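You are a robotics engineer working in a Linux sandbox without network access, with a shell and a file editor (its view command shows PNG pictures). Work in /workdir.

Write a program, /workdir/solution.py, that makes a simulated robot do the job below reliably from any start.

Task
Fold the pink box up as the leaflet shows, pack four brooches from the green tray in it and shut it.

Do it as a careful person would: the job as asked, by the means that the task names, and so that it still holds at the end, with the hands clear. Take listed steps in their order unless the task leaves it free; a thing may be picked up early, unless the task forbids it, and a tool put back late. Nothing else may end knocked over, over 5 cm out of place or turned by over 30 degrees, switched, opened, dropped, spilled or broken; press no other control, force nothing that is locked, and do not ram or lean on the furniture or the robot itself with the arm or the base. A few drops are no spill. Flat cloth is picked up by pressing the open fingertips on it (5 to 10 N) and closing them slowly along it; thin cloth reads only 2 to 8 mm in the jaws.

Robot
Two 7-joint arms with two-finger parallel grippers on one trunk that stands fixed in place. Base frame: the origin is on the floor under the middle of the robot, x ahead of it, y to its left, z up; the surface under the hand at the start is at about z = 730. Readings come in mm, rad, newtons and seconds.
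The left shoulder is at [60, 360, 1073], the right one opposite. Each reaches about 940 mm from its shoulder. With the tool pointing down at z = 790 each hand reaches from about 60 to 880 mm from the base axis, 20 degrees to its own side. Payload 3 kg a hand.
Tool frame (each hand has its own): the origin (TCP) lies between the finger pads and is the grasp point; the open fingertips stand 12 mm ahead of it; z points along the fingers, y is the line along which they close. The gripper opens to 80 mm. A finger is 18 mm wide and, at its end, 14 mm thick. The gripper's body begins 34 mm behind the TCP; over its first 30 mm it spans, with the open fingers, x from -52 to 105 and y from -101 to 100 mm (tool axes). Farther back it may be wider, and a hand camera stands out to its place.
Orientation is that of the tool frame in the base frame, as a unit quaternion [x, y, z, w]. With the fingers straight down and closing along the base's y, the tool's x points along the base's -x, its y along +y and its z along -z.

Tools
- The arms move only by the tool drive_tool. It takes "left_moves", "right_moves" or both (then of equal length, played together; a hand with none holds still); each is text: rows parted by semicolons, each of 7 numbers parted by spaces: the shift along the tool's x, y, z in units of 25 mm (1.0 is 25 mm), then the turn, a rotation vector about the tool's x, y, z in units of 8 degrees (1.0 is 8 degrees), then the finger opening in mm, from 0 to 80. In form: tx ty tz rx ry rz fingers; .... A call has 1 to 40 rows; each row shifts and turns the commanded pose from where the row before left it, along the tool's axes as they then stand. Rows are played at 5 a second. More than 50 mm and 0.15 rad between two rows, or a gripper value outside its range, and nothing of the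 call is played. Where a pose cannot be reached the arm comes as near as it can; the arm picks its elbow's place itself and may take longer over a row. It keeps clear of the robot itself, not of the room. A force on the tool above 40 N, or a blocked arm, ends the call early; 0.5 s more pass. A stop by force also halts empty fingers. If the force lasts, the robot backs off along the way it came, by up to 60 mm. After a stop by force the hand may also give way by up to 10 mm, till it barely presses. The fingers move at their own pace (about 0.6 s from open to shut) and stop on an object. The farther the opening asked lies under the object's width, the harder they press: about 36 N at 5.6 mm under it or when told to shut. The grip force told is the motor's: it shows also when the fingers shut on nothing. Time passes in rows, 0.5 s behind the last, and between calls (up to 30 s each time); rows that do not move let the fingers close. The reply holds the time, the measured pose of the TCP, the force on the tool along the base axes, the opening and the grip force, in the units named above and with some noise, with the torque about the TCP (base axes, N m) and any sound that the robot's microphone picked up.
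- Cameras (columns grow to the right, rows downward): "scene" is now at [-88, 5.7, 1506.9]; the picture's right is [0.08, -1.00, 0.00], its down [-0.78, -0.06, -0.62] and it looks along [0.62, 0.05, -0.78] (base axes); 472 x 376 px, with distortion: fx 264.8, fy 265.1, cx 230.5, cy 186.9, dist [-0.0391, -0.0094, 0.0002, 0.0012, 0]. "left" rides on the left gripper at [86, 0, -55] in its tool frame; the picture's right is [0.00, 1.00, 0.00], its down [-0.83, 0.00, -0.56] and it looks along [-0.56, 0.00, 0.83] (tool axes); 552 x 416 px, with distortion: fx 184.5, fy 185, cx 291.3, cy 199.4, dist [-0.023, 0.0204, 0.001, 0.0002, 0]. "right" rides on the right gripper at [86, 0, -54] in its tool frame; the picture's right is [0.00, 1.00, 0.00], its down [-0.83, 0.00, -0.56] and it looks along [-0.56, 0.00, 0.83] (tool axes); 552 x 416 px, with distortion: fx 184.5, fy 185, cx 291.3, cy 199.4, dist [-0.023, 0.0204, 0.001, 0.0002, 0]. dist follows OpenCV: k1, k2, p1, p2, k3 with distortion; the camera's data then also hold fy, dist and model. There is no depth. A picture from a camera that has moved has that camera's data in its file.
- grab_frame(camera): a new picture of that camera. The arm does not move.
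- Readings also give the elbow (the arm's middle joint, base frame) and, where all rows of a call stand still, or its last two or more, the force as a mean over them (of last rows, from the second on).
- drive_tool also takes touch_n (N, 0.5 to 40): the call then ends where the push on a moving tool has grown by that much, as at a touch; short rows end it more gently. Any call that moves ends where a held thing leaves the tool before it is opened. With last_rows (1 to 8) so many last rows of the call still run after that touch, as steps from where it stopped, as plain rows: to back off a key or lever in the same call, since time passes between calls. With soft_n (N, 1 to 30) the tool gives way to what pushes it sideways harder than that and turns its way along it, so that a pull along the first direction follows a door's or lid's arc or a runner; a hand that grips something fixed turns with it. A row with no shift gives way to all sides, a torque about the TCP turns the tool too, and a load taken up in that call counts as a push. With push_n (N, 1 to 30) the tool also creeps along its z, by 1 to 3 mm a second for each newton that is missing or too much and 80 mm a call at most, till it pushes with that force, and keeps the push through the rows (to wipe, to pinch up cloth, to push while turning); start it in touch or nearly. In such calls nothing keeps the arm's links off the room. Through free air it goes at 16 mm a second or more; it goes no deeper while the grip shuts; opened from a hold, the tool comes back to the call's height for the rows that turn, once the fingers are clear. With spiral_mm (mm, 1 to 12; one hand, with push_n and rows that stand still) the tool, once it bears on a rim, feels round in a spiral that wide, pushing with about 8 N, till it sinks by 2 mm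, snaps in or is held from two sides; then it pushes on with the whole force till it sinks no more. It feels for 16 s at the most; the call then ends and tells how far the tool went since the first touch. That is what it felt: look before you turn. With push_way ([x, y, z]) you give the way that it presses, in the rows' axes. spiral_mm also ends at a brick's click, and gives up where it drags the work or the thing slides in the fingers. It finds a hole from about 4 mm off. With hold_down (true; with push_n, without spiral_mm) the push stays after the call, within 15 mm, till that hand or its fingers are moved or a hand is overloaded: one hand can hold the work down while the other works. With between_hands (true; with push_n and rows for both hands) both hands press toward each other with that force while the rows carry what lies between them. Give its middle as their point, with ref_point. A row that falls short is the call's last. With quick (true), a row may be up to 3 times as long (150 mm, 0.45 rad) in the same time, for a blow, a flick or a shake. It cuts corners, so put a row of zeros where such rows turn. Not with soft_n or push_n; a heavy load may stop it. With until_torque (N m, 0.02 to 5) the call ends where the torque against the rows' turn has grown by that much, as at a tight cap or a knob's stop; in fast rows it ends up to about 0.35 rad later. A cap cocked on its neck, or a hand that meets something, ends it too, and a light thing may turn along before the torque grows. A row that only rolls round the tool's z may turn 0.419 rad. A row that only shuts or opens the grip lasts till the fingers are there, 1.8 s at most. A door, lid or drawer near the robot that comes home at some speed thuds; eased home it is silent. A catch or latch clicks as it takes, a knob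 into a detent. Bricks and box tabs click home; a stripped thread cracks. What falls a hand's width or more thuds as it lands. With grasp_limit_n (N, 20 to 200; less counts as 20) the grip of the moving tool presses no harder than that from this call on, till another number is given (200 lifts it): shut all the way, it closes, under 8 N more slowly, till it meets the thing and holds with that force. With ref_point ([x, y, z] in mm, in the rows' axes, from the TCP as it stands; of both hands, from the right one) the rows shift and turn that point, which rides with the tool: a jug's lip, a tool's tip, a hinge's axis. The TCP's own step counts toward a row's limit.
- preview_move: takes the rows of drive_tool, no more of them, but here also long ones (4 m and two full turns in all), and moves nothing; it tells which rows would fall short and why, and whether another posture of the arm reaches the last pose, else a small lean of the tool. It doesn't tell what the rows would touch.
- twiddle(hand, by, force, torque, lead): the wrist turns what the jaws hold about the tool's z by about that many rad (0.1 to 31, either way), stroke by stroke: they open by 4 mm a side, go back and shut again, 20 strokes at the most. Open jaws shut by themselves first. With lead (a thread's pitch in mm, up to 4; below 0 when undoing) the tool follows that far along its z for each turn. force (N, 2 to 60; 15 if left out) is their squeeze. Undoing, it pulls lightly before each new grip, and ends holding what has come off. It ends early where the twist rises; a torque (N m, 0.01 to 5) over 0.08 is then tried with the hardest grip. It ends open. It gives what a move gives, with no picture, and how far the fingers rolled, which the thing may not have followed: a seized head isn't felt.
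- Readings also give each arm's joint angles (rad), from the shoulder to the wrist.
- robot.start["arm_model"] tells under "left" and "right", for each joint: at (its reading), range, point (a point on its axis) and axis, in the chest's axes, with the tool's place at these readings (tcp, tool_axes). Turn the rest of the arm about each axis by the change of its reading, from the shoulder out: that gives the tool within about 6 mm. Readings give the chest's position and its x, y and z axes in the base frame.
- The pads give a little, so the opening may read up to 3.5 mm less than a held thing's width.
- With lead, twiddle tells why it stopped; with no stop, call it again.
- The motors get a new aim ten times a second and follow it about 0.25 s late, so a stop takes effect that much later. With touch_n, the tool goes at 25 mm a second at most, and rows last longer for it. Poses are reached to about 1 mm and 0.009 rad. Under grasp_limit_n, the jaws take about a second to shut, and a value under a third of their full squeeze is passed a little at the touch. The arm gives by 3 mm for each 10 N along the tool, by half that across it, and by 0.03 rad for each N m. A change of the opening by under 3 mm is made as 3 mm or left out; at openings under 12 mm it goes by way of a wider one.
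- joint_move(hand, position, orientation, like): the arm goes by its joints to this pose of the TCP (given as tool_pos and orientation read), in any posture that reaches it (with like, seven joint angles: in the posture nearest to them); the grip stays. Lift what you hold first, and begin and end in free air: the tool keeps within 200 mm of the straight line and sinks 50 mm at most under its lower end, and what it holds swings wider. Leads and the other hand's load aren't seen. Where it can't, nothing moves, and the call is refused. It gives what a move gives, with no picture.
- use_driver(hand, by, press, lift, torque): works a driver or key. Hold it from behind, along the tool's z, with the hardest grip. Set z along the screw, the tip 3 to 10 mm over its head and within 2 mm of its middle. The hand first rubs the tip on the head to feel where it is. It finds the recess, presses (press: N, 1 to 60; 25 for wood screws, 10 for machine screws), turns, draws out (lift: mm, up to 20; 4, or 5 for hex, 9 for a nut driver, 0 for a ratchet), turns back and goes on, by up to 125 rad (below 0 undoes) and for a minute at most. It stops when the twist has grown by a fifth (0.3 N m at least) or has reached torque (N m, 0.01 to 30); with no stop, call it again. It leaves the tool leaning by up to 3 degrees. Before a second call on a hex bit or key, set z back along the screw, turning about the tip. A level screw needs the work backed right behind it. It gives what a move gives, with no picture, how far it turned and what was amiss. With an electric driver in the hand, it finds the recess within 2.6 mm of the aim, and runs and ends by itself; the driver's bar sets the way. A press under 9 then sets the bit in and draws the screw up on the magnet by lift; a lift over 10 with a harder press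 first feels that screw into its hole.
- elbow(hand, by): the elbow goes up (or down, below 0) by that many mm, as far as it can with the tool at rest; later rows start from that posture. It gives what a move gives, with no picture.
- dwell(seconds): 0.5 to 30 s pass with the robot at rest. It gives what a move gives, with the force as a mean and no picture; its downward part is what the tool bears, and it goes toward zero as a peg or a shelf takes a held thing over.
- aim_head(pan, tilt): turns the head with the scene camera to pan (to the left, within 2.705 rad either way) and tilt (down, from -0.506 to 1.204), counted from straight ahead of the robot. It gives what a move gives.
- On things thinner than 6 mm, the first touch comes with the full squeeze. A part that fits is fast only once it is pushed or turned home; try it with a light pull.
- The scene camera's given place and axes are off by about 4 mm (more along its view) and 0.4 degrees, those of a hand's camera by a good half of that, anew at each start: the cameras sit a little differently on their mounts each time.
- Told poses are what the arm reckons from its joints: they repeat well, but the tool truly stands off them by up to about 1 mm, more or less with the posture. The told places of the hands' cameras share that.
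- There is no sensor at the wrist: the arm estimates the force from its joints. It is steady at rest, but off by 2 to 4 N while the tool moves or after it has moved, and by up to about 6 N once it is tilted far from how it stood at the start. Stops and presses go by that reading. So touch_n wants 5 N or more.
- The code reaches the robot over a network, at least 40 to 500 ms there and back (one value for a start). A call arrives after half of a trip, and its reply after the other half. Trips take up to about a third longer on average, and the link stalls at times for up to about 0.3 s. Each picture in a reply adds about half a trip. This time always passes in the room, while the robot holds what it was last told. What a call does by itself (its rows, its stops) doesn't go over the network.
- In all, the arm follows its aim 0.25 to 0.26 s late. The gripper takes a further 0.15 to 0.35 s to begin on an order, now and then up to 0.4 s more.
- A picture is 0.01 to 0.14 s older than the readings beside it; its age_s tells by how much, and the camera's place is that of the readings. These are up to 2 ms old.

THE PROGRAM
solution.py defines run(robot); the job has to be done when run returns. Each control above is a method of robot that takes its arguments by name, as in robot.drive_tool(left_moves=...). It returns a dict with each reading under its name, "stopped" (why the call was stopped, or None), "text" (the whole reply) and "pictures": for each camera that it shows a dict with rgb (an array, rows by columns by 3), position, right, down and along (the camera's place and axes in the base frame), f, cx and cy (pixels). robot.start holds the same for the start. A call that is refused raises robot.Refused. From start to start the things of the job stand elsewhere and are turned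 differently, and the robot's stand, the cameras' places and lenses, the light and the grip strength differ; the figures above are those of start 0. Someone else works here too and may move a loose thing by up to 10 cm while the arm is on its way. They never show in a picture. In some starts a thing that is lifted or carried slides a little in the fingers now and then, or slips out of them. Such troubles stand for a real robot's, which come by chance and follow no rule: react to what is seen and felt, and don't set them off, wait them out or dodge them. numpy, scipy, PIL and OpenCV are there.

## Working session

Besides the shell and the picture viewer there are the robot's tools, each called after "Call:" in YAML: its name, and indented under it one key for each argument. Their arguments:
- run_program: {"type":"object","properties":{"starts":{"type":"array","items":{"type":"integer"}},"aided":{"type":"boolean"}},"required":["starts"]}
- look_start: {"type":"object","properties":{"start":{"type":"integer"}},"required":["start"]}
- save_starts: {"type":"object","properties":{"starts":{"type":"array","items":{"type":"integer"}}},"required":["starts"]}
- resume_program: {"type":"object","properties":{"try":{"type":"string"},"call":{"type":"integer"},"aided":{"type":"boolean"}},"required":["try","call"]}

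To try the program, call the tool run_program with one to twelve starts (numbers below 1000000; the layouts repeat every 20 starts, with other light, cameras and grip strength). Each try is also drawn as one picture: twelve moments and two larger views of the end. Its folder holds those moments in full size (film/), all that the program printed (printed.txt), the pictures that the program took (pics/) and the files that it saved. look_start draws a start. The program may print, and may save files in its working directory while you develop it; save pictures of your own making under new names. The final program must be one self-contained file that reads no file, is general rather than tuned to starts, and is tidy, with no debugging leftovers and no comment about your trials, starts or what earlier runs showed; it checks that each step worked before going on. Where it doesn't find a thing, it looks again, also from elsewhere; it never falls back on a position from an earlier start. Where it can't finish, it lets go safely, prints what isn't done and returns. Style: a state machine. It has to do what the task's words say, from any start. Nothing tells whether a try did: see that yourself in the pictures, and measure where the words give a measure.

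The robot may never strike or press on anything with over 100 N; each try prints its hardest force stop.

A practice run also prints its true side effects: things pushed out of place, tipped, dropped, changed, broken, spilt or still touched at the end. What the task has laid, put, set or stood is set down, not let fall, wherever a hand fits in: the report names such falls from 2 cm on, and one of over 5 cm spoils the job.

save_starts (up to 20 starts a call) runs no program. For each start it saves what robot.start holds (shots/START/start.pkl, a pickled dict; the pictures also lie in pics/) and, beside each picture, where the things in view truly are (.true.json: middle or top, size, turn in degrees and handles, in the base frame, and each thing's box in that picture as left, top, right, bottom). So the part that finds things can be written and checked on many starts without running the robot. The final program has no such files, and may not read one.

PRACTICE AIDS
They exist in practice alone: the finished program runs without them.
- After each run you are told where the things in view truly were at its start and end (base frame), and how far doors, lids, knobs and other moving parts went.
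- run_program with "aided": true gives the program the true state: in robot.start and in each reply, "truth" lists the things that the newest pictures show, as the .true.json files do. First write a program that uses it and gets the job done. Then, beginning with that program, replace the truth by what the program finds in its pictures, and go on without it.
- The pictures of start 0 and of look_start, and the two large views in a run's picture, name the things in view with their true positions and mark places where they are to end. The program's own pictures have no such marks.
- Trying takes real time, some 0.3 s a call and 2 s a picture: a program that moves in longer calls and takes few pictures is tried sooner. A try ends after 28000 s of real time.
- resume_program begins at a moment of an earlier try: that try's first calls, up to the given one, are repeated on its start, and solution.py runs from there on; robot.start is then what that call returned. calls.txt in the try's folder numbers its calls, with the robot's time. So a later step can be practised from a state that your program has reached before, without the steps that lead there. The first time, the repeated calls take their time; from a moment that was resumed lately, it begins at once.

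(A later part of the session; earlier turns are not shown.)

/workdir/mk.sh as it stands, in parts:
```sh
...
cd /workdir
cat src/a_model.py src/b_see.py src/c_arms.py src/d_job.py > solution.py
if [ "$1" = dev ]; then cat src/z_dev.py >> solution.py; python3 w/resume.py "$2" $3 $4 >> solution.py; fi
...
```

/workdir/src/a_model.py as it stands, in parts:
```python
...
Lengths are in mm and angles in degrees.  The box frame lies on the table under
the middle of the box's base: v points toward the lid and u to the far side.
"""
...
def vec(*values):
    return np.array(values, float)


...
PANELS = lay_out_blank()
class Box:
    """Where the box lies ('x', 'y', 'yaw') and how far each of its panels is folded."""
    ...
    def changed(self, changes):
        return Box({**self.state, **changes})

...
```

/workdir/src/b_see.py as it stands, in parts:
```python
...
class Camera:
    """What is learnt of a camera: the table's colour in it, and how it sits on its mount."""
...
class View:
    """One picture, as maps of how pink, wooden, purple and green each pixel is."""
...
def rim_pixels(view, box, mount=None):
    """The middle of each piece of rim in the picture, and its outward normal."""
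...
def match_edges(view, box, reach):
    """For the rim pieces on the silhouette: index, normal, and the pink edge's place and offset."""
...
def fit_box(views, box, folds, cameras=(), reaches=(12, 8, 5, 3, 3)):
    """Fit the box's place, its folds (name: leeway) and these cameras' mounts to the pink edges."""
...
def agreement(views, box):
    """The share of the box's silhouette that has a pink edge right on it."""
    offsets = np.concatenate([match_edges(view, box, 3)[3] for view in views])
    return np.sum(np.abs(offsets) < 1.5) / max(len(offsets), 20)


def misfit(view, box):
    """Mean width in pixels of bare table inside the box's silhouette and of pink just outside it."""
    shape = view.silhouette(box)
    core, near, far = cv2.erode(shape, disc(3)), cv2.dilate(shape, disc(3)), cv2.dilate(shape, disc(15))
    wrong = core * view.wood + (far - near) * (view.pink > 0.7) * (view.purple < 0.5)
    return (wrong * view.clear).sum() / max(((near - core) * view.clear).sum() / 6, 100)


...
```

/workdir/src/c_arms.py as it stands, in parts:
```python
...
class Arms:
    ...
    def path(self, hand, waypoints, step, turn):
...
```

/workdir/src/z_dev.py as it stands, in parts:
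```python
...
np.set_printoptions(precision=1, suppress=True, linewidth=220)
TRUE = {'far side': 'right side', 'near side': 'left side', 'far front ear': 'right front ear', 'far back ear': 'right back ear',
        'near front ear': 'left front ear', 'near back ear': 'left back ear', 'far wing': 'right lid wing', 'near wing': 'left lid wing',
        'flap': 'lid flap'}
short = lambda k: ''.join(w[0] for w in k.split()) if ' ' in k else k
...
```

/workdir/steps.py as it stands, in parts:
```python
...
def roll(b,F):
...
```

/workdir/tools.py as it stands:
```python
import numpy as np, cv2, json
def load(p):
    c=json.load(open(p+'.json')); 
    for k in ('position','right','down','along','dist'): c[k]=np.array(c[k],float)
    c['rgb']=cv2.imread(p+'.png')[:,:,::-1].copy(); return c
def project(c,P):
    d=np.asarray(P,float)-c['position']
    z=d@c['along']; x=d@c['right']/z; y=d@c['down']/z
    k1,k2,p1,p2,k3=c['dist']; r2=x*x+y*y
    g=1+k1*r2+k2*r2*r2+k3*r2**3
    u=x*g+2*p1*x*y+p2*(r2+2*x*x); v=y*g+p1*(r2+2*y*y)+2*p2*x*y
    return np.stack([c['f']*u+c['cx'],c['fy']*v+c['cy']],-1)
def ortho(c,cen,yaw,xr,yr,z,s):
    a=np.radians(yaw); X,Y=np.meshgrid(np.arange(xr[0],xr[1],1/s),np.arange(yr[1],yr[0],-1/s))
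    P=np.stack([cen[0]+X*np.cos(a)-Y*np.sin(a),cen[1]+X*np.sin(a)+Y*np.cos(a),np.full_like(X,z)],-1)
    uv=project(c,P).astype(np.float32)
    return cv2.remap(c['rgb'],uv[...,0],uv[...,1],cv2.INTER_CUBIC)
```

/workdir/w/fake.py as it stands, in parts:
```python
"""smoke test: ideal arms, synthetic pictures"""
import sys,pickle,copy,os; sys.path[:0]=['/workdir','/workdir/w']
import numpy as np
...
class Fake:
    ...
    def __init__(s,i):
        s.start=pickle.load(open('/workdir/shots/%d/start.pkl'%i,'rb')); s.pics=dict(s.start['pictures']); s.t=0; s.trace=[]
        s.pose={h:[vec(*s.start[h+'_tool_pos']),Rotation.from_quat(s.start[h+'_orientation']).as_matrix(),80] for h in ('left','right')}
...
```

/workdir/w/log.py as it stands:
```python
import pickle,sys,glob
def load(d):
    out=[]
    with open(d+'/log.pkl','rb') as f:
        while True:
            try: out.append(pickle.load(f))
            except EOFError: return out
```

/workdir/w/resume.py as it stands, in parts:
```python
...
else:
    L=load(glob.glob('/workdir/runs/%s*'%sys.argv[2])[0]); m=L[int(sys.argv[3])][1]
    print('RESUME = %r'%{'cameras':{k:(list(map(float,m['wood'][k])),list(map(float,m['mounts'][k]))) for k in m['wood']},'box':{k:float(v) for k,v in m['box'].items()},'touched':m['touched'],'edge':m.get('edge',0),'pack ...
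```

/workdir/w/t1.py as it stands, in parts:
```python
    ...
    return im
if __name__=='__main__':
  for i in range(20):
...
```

Call:
run_program:
  starts: [5,14]
  aided: true

```text
start 5: the program crashed; ended at 1 s after 1 calls; force stops 0; side effects: none; picture: runs/048_start5/film.png
truly, at the start (base frame, mm): pink box middle [504.0, 180.0, 731.0], turned 26.0 degrees; brooch middle [675.0, -160.0, 746.0], turned -29.0 degrees; pink box inside top [503.0, 181.0, 733.0], turned 26.0 degrees; brooch middle [639.0, -225.0, 746.0], turned 51.0 degrees; brooch middle [573.0, -189.0, 746.0], turned 91.0 degrees; brooch middle [609.0, -123.0, 746.0], turned 11.0 degrees; pink box right front ear middle [642.0, 139.0, 731.0], turned to -0.0 degrees (shut 90.0, open 0.0); box leaflet middle [789.0, 286.0, 863.0], turned -81.0 degrees; pink box front wall middle [546.0, 94.0, 731.0], turned to -0.0 degrees (shut 90.0, open 0.0); pink box wall top middle [559.0, 69.0, 731.0], turned to -0.0 degrees (shut 90.0, open 0.0); pink box right side middle [599.0, 227.0, 731.0], turned to -0.0 degrees (shut 90.0, open 0.0); pink box inner wall middle [571.0, 44.0, 731.0], turned to -0.0 degrees (shut 90.0, open 0.0); pink box right back ear middle [556.0, 313.0, 731.0], turned to 0.0 degrees (shut 90.0, open 0.0); pink box left front ear middle [452.0, 46.0, 731.0], turned to -0.0 degrees (shut 90.0, open 0.0); green tray middle [624.0, -175.0, 735.0], turned 151.0 degrees; pink box back wall middle [461.0, 266.0, 731.0], turned to -0.0 degrees (shut 90.0, open 0.0)
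truly, at the end (base frame, mm): pink box middle [504.0, 180.0, 731.0], turned 26.0 degrees; brooch middle [675.0, -160.0, 746.0], turned -29.0 degrees; pink box inside top [503.0, 181.0, 733.0], turned 26.0 degrees; brooch middle [639.0, -225.0, 746.0], turned 51.0 degrees; brooch middle [573.0, -189.0, 746.0], turned 91.0 degrees; brooch middle [609.0, -123.0, 746.0], turned 11.0 degrees; pink box right front ear middle [642.0, 139.0, 731.0], turned to -0.0 degrees (shut 90.0, open 0.0); box leaflet middle [789.0, 286.0, 863.0], turned -81.0 degrees; pink box front wall middle [546.0, 94.0, 731.0], turned to -0.0 degrees (shut 90.0, open 0.0); pink box wall top middle [559.0, 69.0, 731.0], turned to -0.0 degrees (shut 90.0, open 0.0); pink box right side middle [599.0, 227.0, 731.0], turned to -0.0 degrees (shut 90.0, open 0.0); pink box inner wall middle [571.0, 44.0, 731.0], turned to -0.0 degrees (shut 90.0, open 0.0); pink box right back ear middle [556.0, 313.0, 731.0], turned to 0.0 degrees (shut 90.0, open 0.0); pink box left front ear middle [452.0, 46.0, 731.0], turned to -0.0 degrees (shut 90.0, open 0.0); green tray middle [624.0, -175.0, 735.0], turned 151.0 degrees; pink box back wall middle [461.0, 266.0, 731.0], turned to -0.0 degrees (shut 90.0, open 0.0)
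truly, parts that move: pink box right front ear turns from 90 (shut) to 0 (open) degrees: -0 at the start, -0 to -0 on the way, -0 at the end; pink box front wall turns from 90 (shut) to 0 (open) degrees: -0 at the start, -0 to -0 on the way, -0 at the end; pink box wall top turns from 90 (shut) to 0 (open) degrees: -0 at the start, -0 to -0 on the way, -0 at the end; pink box right side turns from 90 (shut) to 0 (open) degrees: -0 at the start, -0 to -0 on the way, -0 at the end; pink box inner wall turns from 90 (shut) to 0 (open) degrees: -0 at the start, -0 to -0 on the way, -0 at the end; pink box right back ear turns from 90 (shut) to 0 (open) degrees: 0 at the start, 0 to 0 on the way, 0 at the end; pink box left front ear turns from 90 (shut) to 0 (open) degrees: -0 at the start, -0 to -0 on the way, -0 at the end; pink box back wall turns from 90 (shut) to 0 (open) degrees: -0 at the start, -0 to -0 on the way, -0 at the end
Traceback (most recent call last):
  File "solution.py", line 929, in run
    try: job.run()
         ~~~~~~~^^
  File "solution.py", line 485, in run
    state = state[0](*state[1:])
  File "solution.py", line 505, in survey
    view = self.view('scene')
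  File "solution.py", line 501, in view
    return View(self.cameras[name], self.robot.grab_frame(camera=name)['pictures'][name])
                                    ~~~~~~~~~~~~~~~~~~~~~^^^^^^^^^^^^^
  File "solution.py", line 893, in call
    reply = getattr(s.r, name)(**kw); s.n += 1; s.note(reply)
                                                ~~~~~~^^^^^^^
  File "solution.py", line 890, in note
    s.t = reply['t']
          ~~~~~^^^^^
KeyError: 't'

start 14: the program crashed; ended at 0 s after 1 calls; force stops 0; side effects: none; picture: runs/048_start14/film.png
truly, at the start (base frame, mm): pink box middle [668.0, 213.0, 731.0], turned 11.0 degrees; brooch middle [640.0, -199.0, 746.0], turned 139.0 degrees; pink box inside top [667.0, 215.0, 733.0], turned 11.0 degrees; brooch middle [602.0, -264.0, 746.0], turned 179.0 degrees; brooch middle [576.0, -161.0, 746.0], turned 59.0 degrees; brooch middle [537.0, -225.0, 746.0], turned 99.0 degrees; green tray middle [589.0, -213.0, 735.0], turned -121.0 degrees; pink box left back ear middle [546.0, 287.0, 731.0], turned to 0.0 degrees (shut 90.0, open 0.0); pink box left side middle [563.0, 193.0, 731.0], turned to -0.0 degrees (shut 90.0, open 0.0); pink box back wall middle [650.0, 308.0, 731.0], turned to -0.0 degrees (shut 90.0, open 0.0); pink box left lid wing middle [538.0, 382.0, 731.0], turned to 0.0 degrees (shut 90.0, open 0.0); pink box lid middle [632.0, 397.0, 731.0], turned to 0.0 degrees (shut 90.0, open 0.0); pink box left front ear middle [582.0, 97.0, 731.0], turned to -0.0 degrees (shut 90.0, open 0.0); pink box right back ear middle [754.0, 327.0, 731.0], turned to 0.0 degrees (shut 90.0, open 0.0); pink box front wall middle [686.0, 119.0, 731.0], turned to -0.0 degrees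 (shut 90.0, open 0.0); pink box right side middle [772.0, 233.0, 731.0], turned to -0.0 degrees (shut 90.0, open 0.0)
truly, at the end (base frame, mm): pink box middle [668.0, 213.0, 731.0], turned 11.0 degrees; brooch middle [640.0, -199.0, 746.0], turned 139.0 degrees; pink box inside top [667.0, 215.0, 733.0], turned 11.0 degrees; brooch middle [602.0, -264.0, 746.0], turned 179.0 degrees; brooch middle [576.0, -161.0, 746.0], turned 59.0 degrees; brooch middle [537.0, -225.0, 746.0], turned 99.0 degrees; green tray middle [589.0, -213.0, 735.0], turned -121.0 degrees; pink box left back ear middle [546.0, 287.0, 731.0], turned to 0.0 degrees (shut 90.0, open 0.0); pink box left side middle [563.0, 193.0, 731.0], turned to -0.0 degrees (shut 90.0, open 0.0); pink box back wall middle [650.0, 308.0, 731.0], turned to -0.0 degrees (shut 90.0, open 0.0); pink box left lid wing middle [538.0, 382.0, 731.0], turned to 0.0 degrees (shut 90.0, open 0.0); pink box lid middle [632.0, 397.0, 731.0], turned to 0.0 degrees (shut 90.0, open 0.0); pink box left front ear middle [582.0, 97.0, 731.0], turned to -0.0 degrees (shut 90.0, open 0.0); pink box right back ear middle [754.0, 327.0, 731.0], turned to 0.0 degrees (shut 90.0, open 0.0); pink box front wall middle [686.0, 119.0, 731.0], turned to -0.0 degrees (shut 90.0, open 0.0); pink box right side middle [772.0, 233.0, 731.0], turned to -0.0 degrees (shut 90.0, open 0.0)
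truly, parts that move: pink box left back ear turns from 90 (shut) to 0 (open) degrees: 0 at the start, 0 to 0 on the way, 0 at the end; pink box left side turns from 90 (shut) to 0 (open) degrees: -0 at the start, -0 to -0 on the way, -0 at the end; pink box back wall turns from 90 (shut) to 0 (open) degrees: -0 at the start, -0 to -0 on the way, -0 at the end; pink box left lid wing turns from 90 (shut) to 0 (open) degrees: 0 at the start, 0 to 0 on the way, 0 at the end; pink box lid turns from 90 (shut) to 0 (open) degrees: 0 at the start, 0 to 0 on the way, 0 at the end; pink box left front ear turns from 90 (shut) to 0 (open) degrees: -0 at the start, -0 to -0 on the way, -0 at the end; pink box right back ear turns from 90 (shut) to 0 (open) degrees: 0 at the start, 0 to 0 on the way, 0 at the end; pink box front wall turns from 90 (shut) to 0 (open) degrees: -0 at the start, -0 to -0 on the way, -0 at the end
Traceback (most recent call last):
  File "solution.py", line 929, in run
    try: job.run()
         ~~~~~~~^^
  File "solution.py", line 485, in run
    state = state[0](*state[1:])
  File "solution.py", line 505, in survey
    view = self.view('scene')
  File "solution.py", line 501, in view
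    return View(self.cameras[name], self.robot.grab_frame(camera=name)['pictures'][name])
                                    ~~~~~~~~~~~~~~~~~~~~~^^^^^^^^^^^^^
  File "solution.py", line 893, in call
    reply = getattr(s.r, name)(**kw); s.n += 1; s.note(reply)
                                                ~~~~~~^^^^^^^
  File "solution.py", line 890, in note
    s.t = reply['t']
          ~~~~~^^^^^
KeyError: 't'
```

Call:
run_program:
  starts: [5,14]
  aided: true

```text
start 5: the program ran to its end; ended at 55 s after 56 calls; force stops 0; side effects: none; picture: runs/049_start5/film.png
truly, at the start (base frame, mm): pink box middle [504.0, 180.0, 731.0], turned 26.0 degrees; brooch middle [675.0, -160.0, 746.0], turned -29.0 degrees; pink box inside top [503.0, 181.0, 733.0], turned 26.0 degrees; brooch middle [639.0, -225.0, 746.0], turned 51.0 degrees; brooch middle [573.0, -189.0, 746.0], turned 91.0 degrees; brooch middle [609.0, -123.0, 746.0], turned 11.0 degrees; pink box right front ear middle [642.0, 139.0, 731.0], turned to -0.0 degrees (shut 90.0, open 0.0); box leaflet middle [789.0, 286.0, 863.0], turned -81.0 degrees; pink box front wall middle [546.0, 94.0, 731.0], turned to -0.0 degrees (shut 90.0, open 0.0); pink box wall top middle [559.0, 69.0, 731.0], turned to -0.0 degrees (shut 90.0, open 0.0); pink box right side middle [599.0, 227.0, 731.0], turned to -0.0 degrees (shut 90.0, open 0.0); pink box inner wall middle [571.0, 44.0, 731.0], turned to -0.0 degrees (shut 90.0, open 0.0); pink box right back ear middle [556.0, 313.0, 731.0], turned to 0.0 degrees (shut 90.0, open 0.0); pink box left front ear middle [452.0, 46.0, 731.0], turned to -0.0 degrees (shut 90.0, open 0.0); green tray middle [624.0, -175.0, 735.0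], turned 151.0 degrees; pink box back wall middle [461.0, 266.0, 731.0], turned to -0.0 degrees (shut 90.0, open 0.0)
truly, at the end (base frame, mm): pink box middle [504.0, 180.0, 731.0], turned 26.0 degrees; brooch middle [675.0, -160.0, 746.0], turned -29.0 degrees; pink box inside top [503.0, 181.0, 733.0], turned 26.0 degrees; brooch middle [639.0, -225.0, 746.0], turned 51.0 degrees; brooch middle [573.0, -189.0, 746.0], turned 91.0 degrees; brooch middle [609.0, -123.0, 746.0], turned 11.0 degrees; pink box inner wall middle [571.0, 44.0, 731.0], turned to -0.0 degrees (shut 90.0, open 0.0); pink box wall top middle [559.0, 69.0, 731.0], turned to -0.0 degrees (shut 90.0, open 0.0); pink box front wall middle [546.0, 94.0, 731.0], turned to -0.0 degrees (shut 90.0, open 0.0); pink box back wall middle [461.0, 266.0, 731.0], turned to -0.0 degrees (shut 90.0, open 0.0); pink box left front ear middle [452.0, 46.0, 731.0], turned to -0.0 degrees (shut 90.0, open 0.0); pink box right front ear middle [642.0, 139.0, 731.0], turned to -0.0 degrees (shut 90.0, open 0.0); green tray middle [624.0, -175.0, 735.0], turned 151.0 degrees; pink box right back ear middle [556.0, 313.0, 731.0], turned to 0.0 degrees (shut 90.0, open 0.0); pink box right side middle [599.0, 227.0, 731.0], turned to -0.0 degrees (shut 90.0, open 0.0); pink box left back ear middle [366.0, 219.0, 731.0], turned to 0.0 degrees (shut 90.0, open 0.0)
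truly, parts that move: pink box right front ear turns from 90 (shut) to 0 (open) degrees: -0 at the start, -0 to -0 on the way, -0 at the end; pink box front wall turns from 90 (shut) to 0 (open) degrees: -0 at the start, -0 to -0 on the way, -0 at the end; pink box wall top turns from 90 (shut) to 0 (open) degrees: -0 at the start, -0 to -0 on the way, -0 at the end; pink box right side turns from 90 (shut) to 0 (open) degrees: -0 at the start, -0 to -0 on the way, -0 at the end; pink box inner wall turns from 90 (shut) to 0 (open) degrees: -0 at the start, -0 to -0 on the way, -0 at the end; pink box right back ear turns from 90 (shut) to 0 (open) degrees: 0 at the start, 0 to 0 on the way, 0 at the end; pink box left front ear turns from 90 (shut) to 0 (open) degrees: -0 at the start, -0 to -0 on the way, -0 at the end; pink box back wall turns from 90 (shut) to 0 (open) degrees: -0 at the start, -0 to -0 on the way, -0 at the end
assess: the box is not where it was
assess: the box is not where it was
assess: the box is not where it was
assess: the box is not where it was
{'scene': array([0., 0., 0., 0., 0., 0.]), 'right': array([0., 0., 0., 0., 0., 0.]), 'left': array([0., 0., 0., 0., 0., 0.])} 338.0

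start 14: the program ran to its end; ended at 76 s after 63 calls; force stops 2, the hardest at 40 N; side effects: none; picture: runs/049_start14/film.png
truly, at the start (base frame, mm): pink box middle [668.0, 213.0, 731.0], turned 11.0 degrees; brooch middle [640.0, -199.0, 746.0], turned 139.0 degrees; pink box inside top [667.0, 215.0, 733.0], turned 11.0 degrees; brooch middle [602.0, -264.0, 746.0], turned 179.0 degrees; brooch middle [576.0, -161.0, 746.0], turned 59.0 degrees; brooch middle [537.0, -225.0, 746.0], turned 99.0 degrees; green tray middle [589.0, -213.0, 735.0], turned -121.0 degrees; pink box left back ear middle [546.0, 287.0, 731.0], turned to 0.0 degrees (shut 90.0, open 0.0); pink box left side middle [563.0, 193.0, 731.0], turned to -0.0 degrees (shut 90.0, open 0.0); pink box back wall middle [650.0, 308.0, 731.0], turned to -0.0 degrees (shut 90.0, open 0.0); pink box left lid wing middle [538.0, 382.0, 731.0], turned to 0.0 degrees (shut 90.0, open 0.0); pink box lid middle [632.0, 397.0, 731.0], turned to 0.0 degrees (shut 90.0, open 0.0); pink box left front ear middle [582.0, 97.0, 731.0], turned to -0.0 degrees (shut 90.0, open 0.0); pink box right back ear middle [754.0, 327.0, 731.0], turned to 0.0 degrees (shut 90.0, open 0.0); pink box front wall middle [686.0, 119.0, 731.0], turned to -0.0 degrees (shut 90.0, open 0.0); pink box right side middle [772.0, 233.0, 731.0], turned to -0.0 degrees (shut 90.0, open 0.0)
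truly, at the end (base frame, mm): pink box middle [552.0, 171.0, 732.0], turned 5.0 degrees; brooch middle [640.0, -199.0, 746.0], turned 139.0 degrees; pink box inside top [552.0, 173.0, 733.0], turned 5.0 degrees; brooch middle [602.0, -264.0, 746.0], turned 179.0 degrees; brooch middle [576.0, -161.0, 746.0], turned 59.0 degrees; brooch middle [537.0, -225.0, 746.0], turned 99.0 degrees; pink box inner wall middle [566.0, 20.0, 732.0], turned to 0.0 degrees (shut 90.0, open 0.0); pink box wall top middle [563.0, 47.0, 731.0], turned to 0.0 degrees (shut 90.0, open 0.0); pink box left front ear middle [455.0, 64.0, 732.0], turned to 0.0 degrees (shut 90.0, open 0.0); pink box front wall middle [561.0, 75.0, 732.0], turned to -0.0 degrees (shut 90.0, open 0.0); pink box back wall middle [544.0, 267.0, 732.0], turned to -0.0 degrees (shut 90.0, open 0.0); pink box left side middle [447.0, 161.0, 732.0], turned to 0.1 degrees (shut 90.0, open 0.0); pink box left back ear middle [438.0, 257.0, 732.0], turned to 0.1 degrees (shut 90.0, open 0.0); green tray middle [589.0, -213.0, 735.0], turned -121.0 degrees; pink box right side middle [658.0, 180.0, 732.0], turned to 0.2 degrees (shut 90.0, open 0.0); pink box right back ear middle [649.0, 276.0, 732.0], turned to 0.2 degrees (shut 90.0, open 0.0)
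truly, parts that move: pink box left back ear turns from 90 (shut) to 0 (open) degrees: 0 at the start, 0 to 0.1 on the way, 0.1 at the end; pink box left side turns from 90 (shut) to 0 (open) degrees: -0 at the start, -0 to 0.1 on the way, 0.1 at the end; pink box back wall turns from 90 (shut) to 0 (open) degrees: -0 at the start, -0 to -0 on the way, -0 at the end; pink box left lid wing turns from 90 (shut) to 0 (open) degrees: 0 at the start, 0 to 0.4 on the way, 0.4 at the end; pink box lid turns from 90 (shut) to 0 (open) degrees: 0 at the start, 0 to 0 on the way, 0 at the end; pink box left front ear turns from 90 (shut) to 0 (open) degrees: -0 at the start, -0 to -0 on the way, 0 at the end; pink box right back ear turns from 90 (shut) to 0 (open) degrees: 0 at the start, 0 to 0.2 on the way, 0.2 at the end; pink box front wall turns from 90 (shut) to 0 (open) degrees: -0 at the start, -0 to -0 on the way, -0 at the end
[5 t7] slide_box False m0.0 a0.59 true 668 213 y11 err -0.5 -5.0 0.6 |
slide_box: stopped in row 14 (left hand): the force on the tool passed its limit at 40 N (the readings are from after the stop); the commanded pose is now the measured one
[19 t25] slide_box False m0.0 a0.57 true 610 210 y14 err 0.6 -4.9 0.6 |
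slide_box: stopped in row 13 (left hand): the force on the tool passed its limit at 40 N (the readings are from after the stop); the commanded pose is now the measured one
assess: the box is not where it was
[43 t49] slide_box False m0.0 a0.54 true 578 198 y10 err -0.5 -5.0 0.8 |
[53 t62] slide_box False m0.0 a0.61 true 559 176 y7 err -1.8 -6.0 0.2 |
[63 t75] slide_box False m0.0 a0.57 true 552 171 y5 err -0.7 -6.2 0.8 |
{'scene': array([0., 0., 0., 0., 0., 0.]), 'right': array([0., 0., 0., 0., 0., 0.]), 'left': array([0., 0., 0., 0., 0., 0.])} 430.0
```

```bash
cd /workdir; ls runs/049_start5/pics | grep png | head -8 | tr '\n' ' '; head -8 runs/049_start5/calls.txt | cut -c1-100; cat > w/dev.py <<'E'
import sys,time,pickle,glob,json; sys.path[:0]=['/workdir','/workdir/w']
exec(''.join(open('/workdir/src/'+f).read() for f in ('a_model.py','b_see.py','c_arms.py','d_job.py')))
from log import load
import tools
np.set_printoptions(precision=1,suppress=True,linewidth=200)
TRUE = {'far side': 'right side', 'near side': 'left side', 'far front ear': 'right front ear', 'far back ear': 'right back ear',
        'near front ear': 'left front ear', 'near back ear': 'left back ear', 'far wing': 'right lid wing', 'near wing': 'left lid wing','flap': 'lid flap'}
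def rundir(r): return sorted(glob.glob('/workdir/runs/%s*'%r))[0]
def draw(view,box,reach=3,s=2):
    im=cv2.resize(view.shot['rgb'],None,fx=s,fy=s,interpolation=cv2.INTER_CUBIC)
    m,n=rim_pixels(view,box); idx,nn,e,o=match_edges(view,box,reach); k=(s-1)/2
    for p in m: cv2.circle(im,tuple(np.clip(np.round((p*s+k)*8),-9e4,9e4).astype(int)),5,(0,0,255),-1,cv2.LINE_AA,3)
    for p,d in zip(m[idx],o): cv2.circle(im,tuple(np.round((p*s+k)*8).astype(int)),11,(0,255,0) if abs(d)<1.5 else (255,0,0),-1,cv2.LINE_AA,3)
    return im
class Run:
    def __init__(s,r):
        s.d=rundir(r); s.L=load(s.d); fs=sorted(f for f in glob.glob(s.d+'/pics/*.png') if '/000_' not in f)
        s.grabs=[i for i,(a,m) in enumerate(s.L) if m['call']=='grab_frame']
        s.files=dict(zip(s.grabs,fs[len(fs)-len(s.grabs):]))
    def view(s,i,cams=None):
        f=s.files[i]; name=f.split('_')[-1][:-4]; m=s.L[i][1]
        if cams and name in cams: c=cams[name]
        else:
            c=Camera.__new__(Camera); c.name,c.wood,c.mount=name,m['wood'][name],m['mounts'][name].copy()
            if cams is not None: cams[name]=c
        return View(c,tools.load(f[:-4]))
    def box(s,i): return Box(s.L[min(i,len(s.L)-1)][1]['box'])
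    def things(s,i):
        T={}
        for a,m in s.L[:i+1]:
            for x in a.get('truth') or []: T[x['name'].replace('pink box ','')]=x
        return T
    def true(s,i):
        T=s.things(i); x=T['pink box']
        return Box({'x':x['centre'][0],'y':x['centre'][1],'yaw':x['yaw'],**{k:T.get(TRUE.get(k,k),{}).get('now',0) for k in PANELS}})
def save(ims,cols=2):
    ims=list(ims); h=max(i.shape[0] for i in ims); w=max(i.shape[1] for i in ims)
    ims=[np.pad(i,((0,h-i.shape[0]),(0,w-i.shape[1]),(0,0))) for i in ims]
    while len(ims)%cols: ims.append(np.zeros_like(ims[0]))
    cv2.imwrite('/workdir/w/o.png',np.vstack([np.hstack(ims[k:k+cols]) for k in range(0,len(ims),cols)])[:,:,::-1])
E
cat > w/t3.py <<'E'
from dev import *
ims=[]
for r in ('049_start5','049_start14'):
    R=Run(r); print(R.files.get(R.grabs[1]),R.grabs[:6])
    vs=[R.view(i) for i in R.grabs[1:3]]
    b=fit_box(vs,R.box(R.grabs[1]),{})
    print(b['x'],b['y'],b['yaw'],[(misfit(v,b),agreement([v],b)) for v in vs])
    ims+=[draw(v,b) for v in vs]
save(ims)
E
cd w; python3 t3.py
```

```text
000_left.png 000_right.png 000_scene.png 001_scene.png 005_left.png 006_right.png 009_left.png 010_right.png 1 0.3 s grab_frame
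2 5.2 s drive_tool
3 7.6 s drive_tool
4 8.0 s grab_frame
5 8.4 s grab_frame
6 10.0 s drive_tool
7 11.1 s drive_tool
8 11.4 s grab_frame
/workdir/runs/049_start5/pics/005_left.png [0, 3, 4, 7, 8, 11]
504.6428858464369 174.92115487168894 27.93026610853223 [(np.float32(0.57811856), np.float64(0.1310344827586207)), (np.float32(0.0), np.float64(0.6142857142857143))]
/workdir/runs/049_start14/pics/005_left.png [0, 3, 4, 6, 13, 14]
667.503212629371 207.9707916646204 11.610716396855258 [(np.float32(0.0073439414), np.float64(0.684931506849315)), (np.float32(0.0), np.float64(0.4855072463768116))]
```

View /workdir/w/o.png

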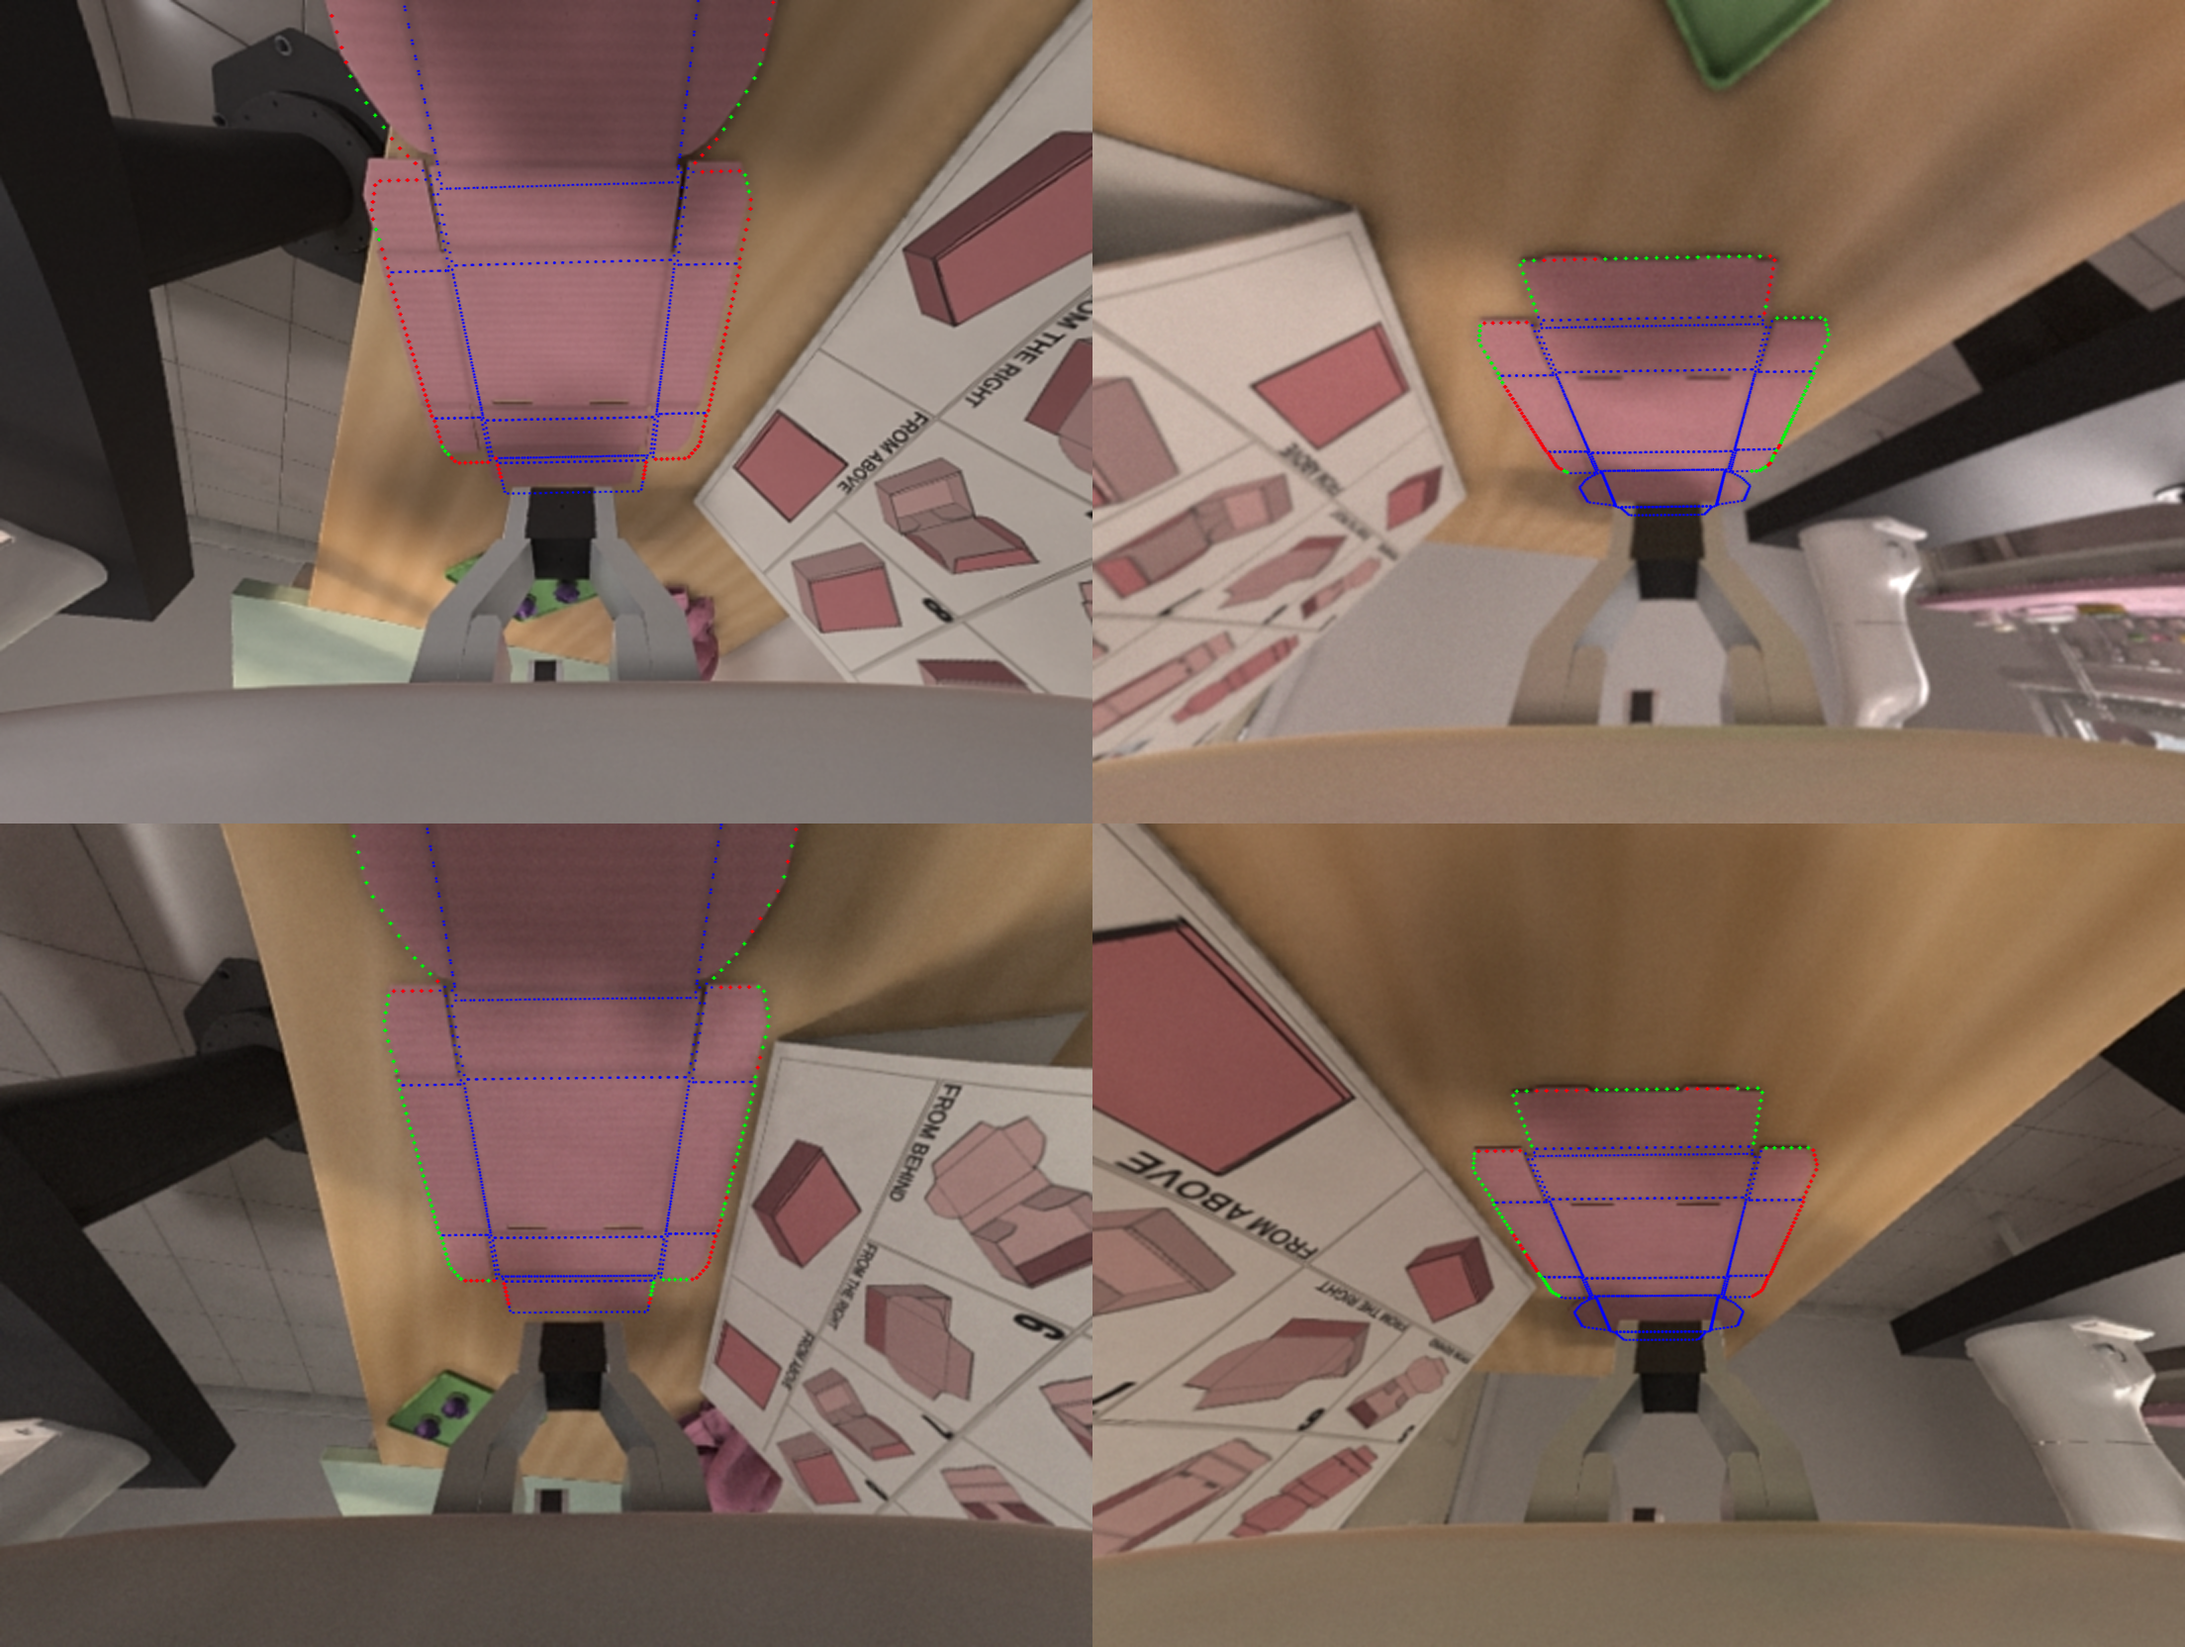

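```bash
cd /workdir/w; cat > t3.py <<'E'
from dev import *
for r in ('049_start5','049_start14'):
    R=Run(r); T=R.true(R.grabs[1])
    for i in R.grabs[1:3]:
        v=R.view(i); b=fit_box([v],T,{}); 
        print(r,v.camera.name,vec(b['x']-T['x'],b['y']-T['y'],b['yaw']-T['yaw']),'%.2f'%agreement([v],b),end=' ')
        p,Q=vec(*R.L[i-1 if i==3 else i-2][0][v.camera.name+'_tool_pos']),Rotation.from_quat(R.L[2][0][v.camera.name+'_orientation']).as_matrix()
        print((v.shot['position']-p)@Q,v.shot['f'],v.shot['cx'],v.shot['cy'], v.shot.get('age_s'))
R=Run('049_start14')
for i,(a,m) in enumerate(R.L):
    if m['call']=='drive_tool' and a['left_tool_pos'][2]<760:
        T=R.true(i); print(i,vec(*a['left_tool_pos']),'%.0f'%(Rotation.from_quat(a['left_orientation']).as_euler('xyz',degrees=True)[2]),vec(*a['left_contact_force']),vec(*a['left_moment']),T['x'],T['y'],T['yaw'],bool(a['stopped']))
E
python3 t3.py
```

```text
049_start5 left [-9.   0.2  0.3] 0.85 [ 86.   -0.4 -54.2] 184.5 291.3 199.4 0.075
049_start5 right [ 3.7 -4.7  0.4] 0.99 [ 85.6  -1.3 -53. ] 184.5 291.3 199.4 0.074
049_start14 left [-2.8 -2.9  0.1] 0.92 [ 86.1  -0.5 -54.3] 184.5 291.3 199.4 0.037
049_start14 right [ 3.4 -6.2 -0.4] 0.93 [ 86.2  -0.1 -53.5] 184.5 291.3 199.4 0.02
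7 [630.  391.  753.9] 101 [ 1.  -0.8  0.9] [0.  0.1 0.1] 668.0 213.0 11.0 False
8 [630.9 391.5 745.3] 102 [-2.9 -0.3 15.5] [-0.   0.2  0.2] 668.0 213.0 11.0 False
9 [531.6 376.5 745.5] 90 [ 1.2 -0.2  2.4] [-0.   0.2 -0. ] 610.0 210.0 14.0 True
21 [564.2 386.1 754. ] 104 [1.1 0.1 1.5] [0.  0.2 0.1] 610.0 210.0 14.0 False
22 [564.1 386.3 745.2] 105 [-1.5  0.2 14.7] [0.  0.3 0. ] 610.0 211.0 14.0 False
23 [531.7 371.3 745.6] 90 [ 1.9 -1.3  0. ] [ 0.1  0.2 -0. ] 578.0 198.0 10.0 True
45 [543.1 376.2 753.1] 101 [ 1.6 -1.8  0.5] [0.2 0.2 0.1] 578.0 198.0 10.0 False
46 [542.9 375.8 745.1] 101 [-3.3 -0.5 16. ] [0.1 0.4 0.1] 578.0 198.0 10.0 False
47 [531.5 348.9 745.2] 90 [-0.8  6.6 13.8] [0.1 0.3 0. ] 559.0 177.0 7.0 False
55 [534.  354.7 754.4] 97 [ 0.4 -0.4  1. ] [0.1 0.1 0.1] 559.0 176.0 7.0 False
56 [534.7 355.1 745.1] 97 [-1.4 -0.9 16.2] [0.2 0.3 0.2] 559.0 176.0 7.0 False
57 [532.1 348.8 745.2] 90 [ 2.1  5.5 13.7] [0.  0.6 0.1] 553.0 172.0 5.0 False
```

```bash
cd /workdir/w; cat > t3.py <<'E'
from dev import *
from scipy.optimize import least_squares
np.set_printoptions(precision=2)
def pnp(v,box,intr=False):
    v.camera.mount=np.zeros(6); s0=dict(v.shot); x=np.zeros(9 if intr else 6)
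    def put(x):
        if intr: v.shot.update(f=s0['f']+x[6],fy=s0['fy']+x[6],cx=s0['cx']+x[7],cy=s0['cy']+x[8])
    for reach in (14,10,6,4,3,3):
        put(x); v.camera.mount=x[:6].copy(); idx,n,e,o=match_edges(v,box,reach); k=abs(o)<50
        def f(x):
            put(x); return np.r_[(np.sum(rim_pixels(v,box,x[:6])[0][idx]*n,1)-e)[k],x[:3]/20,x[3:6]/2,x[6:]/20]
        r=least_squares(f,x,loss='cauchy',f_scale=reach/4,diff_step=None); x=r.x
    put(x); v.camera.mount=x[:6].copy()
    return x,np.median(abs(r.fun)),k.sum()
if __name__=='__main__':
  for r in ('049_start5','049_start14'):
    R=Run(r); T=R.true(R.grabs[1])
    for i in R.grabs[1:5]:
        if R.true(i)['x']==T['x']: print(r,R.view(i).camera.name,*pnp(R.view(i),T))
  import tools
  for i in range(20):
    S=pickle.load(open('/workdir/shots/%d/start.pkl'%i,'rb')); print({(s['f'],s['cx'],s['cy'],tuple(s['dist'][:2])) for s in S['pictures'].values()}) if i<4 else 0
E
python3 t3.py
```

```text
049_start5 left [ 4.31 -3.69 -0.05  1.4  -0.47 -0.44] 0.30667554219945004 148
049_start5 right [ 2.51  3.95  6.74 -0.16  0.23 -0.37] 0.26629780074092935 137
049_start5 left [ 5.22 -4.03  0.13  1.43 -0.34 -0.32] 0.3289234379391317 148
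049_start5 right [ 2.95  3.59  6.41 -0.14  0.29 -0.26] 0.261979593207343 139
049_start14 left [ 1.72 -5.74 -3.12  0.68 -0.24 -0.12] 0.27551039152189105 147
049_start14 right [-1.24  3.93  4.48  0.11 -0.48 -0.05] 0.28315952361128893 139
049_start14 left [ 0.67  2.58  0.29 -1.01 -0.3  -0.24] 0.2508975500424171 88
{(184.5, 291.3, 199.4, (np.float64(-0.023), np.float64(0.0204))), (264.8, 230.5, 186.9, (np.float64(-0.0391), np.float64(-0.0094)))}
{(184.5, 291.3, 199.4, (np.float64(-0.023), np.float64(0.0204))), (227.3, 230.5, 186.9, (np.float64(-0.0391), np.float64(-0.0094)))}
{(229.0, 230.5, 186.9, (np.float64(-0.0391), np.float64(-0.0094))), (184.5, 291.3, 199.4, (np.float64(-0.023), np.float64(0.0204)))}
{(184.5, 291.3, 199.4, (np.float64(-0.023), np.float64(0.0204))), (251.6, 230.5, 186.9, (np.float64(-0.0391), np.float64(-0.0094)))}
```

```bash
cd /workdir/w; cat > t4.py <<'E'
from t3 import *
import tools
names=[n for n,p in PANELS.items() for _ in p.rim]; mids=np.vstack([(p.rim+np.roll(p.rim,-1,0))/2 for p in PANELS.values()])
acc={}
def add(v,T):
    x,r,k=pnp(v,T); print(v.camera.name,x,'%.2f'%r,k)
    idx,n,e,o=match_edges(v,T,4)
    d=0.5; J=np.stack([np.sum((rim_pixels(v,T.changed({k:T[k]+d}))[0][idx]-rim_pixels(v,T)[0][idx])*n,1)/d for k in 'xy'],1)
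    for i,oo,j in zip(idx,o,np.linalg.norm(J,axis=1)):
        if abs(oo)<50: acc.setdefault(i,[]).append((oo/j,j*j))
S=pickle.load(open('/workdir/shots/0/start.pkl','rb')); c=Camera('left',S['pictures']['left'],vec(600,0))
for n in ('008','010','013'): add(View(c,tools.load('/workdir/runs/002_start0/pics/%s_left'%n)),Box({'x':476,'y':255,'yaw':5}))
for r in sys.argv[1:]:
    R=Run(r); T=R.true(R.grabs[1])
    for i in R.grabs[1:4]: add(R.view(i),T)
last=None
for i in sorted(acc):
    a=np.array(acc[i]); 
    if names[i]!=last: print('\n'+names[i],end=': '); last=names[i]
    if i%2==0 or 'wing' in last or 'inner' in last: print('(%d %d)%.1f'%(*mids[i],np.average(a[:,0],weights=a[:,1])),end=' ')
E
python3 t4.py 049_start5
```

```text
left [ 8.71  0.01 -3.62  0.11  0.71 -0.08] 0.46 195
left [ 8.34 -1.23 -9.29  0.84  0.84  0.19] 0.44 89
left [ 6.32 -2.27 -3.37  0.87  0.88 -0.  ] 0.32 96
left [ 4.31 -3.69 -0.05  1.4  -0.47 -0.44] 0.31 148
right [ 2.51  3.95  6.74 -0.16  0.23 -0.37] 0.27 137
left [ 5.22 -4.03  0.13  1.43 -0.34 -0.32] 0.33 148

wall top: 
inner wall: (76 -130)1.5 (76 -136)1.5 (76 -142)1.2 (76 -147)1.1 (75 -153)1.0 (75 -159)0.9 (75 -165)0.5 (75 -171)0.7 (72 -174)-1.8 (66 -174)-1.6 (60 -174)0.2 (54 -174)1.2 (48 -174)0.9 (42 -174)1.4 (36 -174)1.9 (29 -174)0.2 (24 -174)-1.0 (18 -174)-1.1 (12 -174)-1.2 (6 -174)-1.1 (0 -174)-1.3 (-6 -174)-1.3 (-12 -174)-1.1 (-18 -174)-1.0 (-24 -174)-0.6 (-30 -174)1.9 (-36 -174)1.9 (-42 -174)1.9 (-48 -174)1.9 (-54 -174)2.2 (-60 -174)0.7 (-66 -174)-0.8 (-72 -174)-1.2 (-75 -171)-0.1 (-75 -165)0.5 (-75 -159)0.5 (-75 -153)0.5 (-76 -147)0.6 (-76 -142)0.7 (-76 -136)0.7 (-76 -130)0.9 
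lid: (76 250)-0.0 (-73 254)0.1 (-76 123)1.4 
flap: (68 262)0.4 (65 273)0.3 (62 285)-0.4 (57 293)-0.1 (45 293)0.4 (33 293)0.1 (21 293)-0.1 (9 293)0.0 (-3 293)-0.2 (-15 293)-0.3 (-27 293)-0.1 (-39 293)-0.2 (-51 293)-0.5 (-61 290)-1.4 (-64 279)-0.9 (-67 268)-0.7 (-70 256)-0.4 
far side: (129 -59)-0.0 (129 -47)0.3 (129 -35)0.5 (129 -23)0.2 (129 -11)0.0 (129 0)0.2 (129 11)0.0 (129 23)-0.3 (129 35)-0.4 (129 47)-0.3 (129 59)-0.4 
far wing: (78 126)-1.3 (86 131)0.1 (90 135)1.1 (94 139)1.3 (98 143)1.5 (101 147)1.2 (104 153)1.6 (107 159)1.7 (110 164)1.5 (114 170)1.2 (115 176)0.9 (115 182)0.8 (115 187)0.5 (115 193)0.6 (115 199)1.3 (115 204)0.8 (115 210)0.7 (115 216)1.1 (115 221)0.3 (115 227)0.6 (112 231)0.6 (107 234)0.8 (101 236)0.7 (96 238)0.1 (90 241)0.1 (85 243)0.1 (79 245)-0.3 
far back ear: (128 77)-1.2 (128 90)-1.3 (128 103)-1.4 (124 114)-1.6 (120 123)-1.4 (110 126)0.6 (98 126)0.8 
far front ear: (128 -77)-0.4 (128 -90)-0.3 (128 -103)-0.8 (124 -114)-1.0 (120 -123)-1.2 (110 -126)0.6 (98 -126)0.3 (86 -126)0.1 
near side: (-129 -59)-0.1 (-129 -47)0.8 (-129 -35)0.7 (-129 -23)0.4 (-129 -11)0.3 (-129 0)0.5 (-129 11)0.4 (-129 23)0.2 (-129 35)0.0 (-129 47)-0.1 (-129 59)-0.2 
near wing: (-78 126)-2.1 (-86 131)-0.4 (-90 135)0.7 (-94 139)0.8 (-98 143)1.2 (-101 147)1.2 (-104 153)1.7 (-107 159)2.6 (-110 164)2.3 (-114 170)1.7 (-115 176)0.7 (-115 182)0.6 (-115 187)0.4 (-115 193)0.5 (-115 199)0.4 (-115 204)0.3 (-115 210)0.4 (-115 216)0.4 (-115 221)0.6 (-115 227)0.1 (-112 231)0.7 (-107 234)0.6 (-101 236)0.4 (-96 238)0.3 (-90 241)0.1 (-85 243)-0.1 (-79 245)-0.2 
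near back ear: (-128 77)-0.8 (-128 90)-0.2 (-128 103)-0.0 (-124 114)-0.5 (-120 123)-0.6 (-110 126)1.6 (-98 126)0.7 
near front ear: (-128 -77)-0.4 (-128 -90)-0.3 (-128 -103)-0.4 (-124 -114)-0.8 (-120 -123)-0.8 (-110 -126)0.3 (-98 -126)0.3 (-86 -126)0.1 
```

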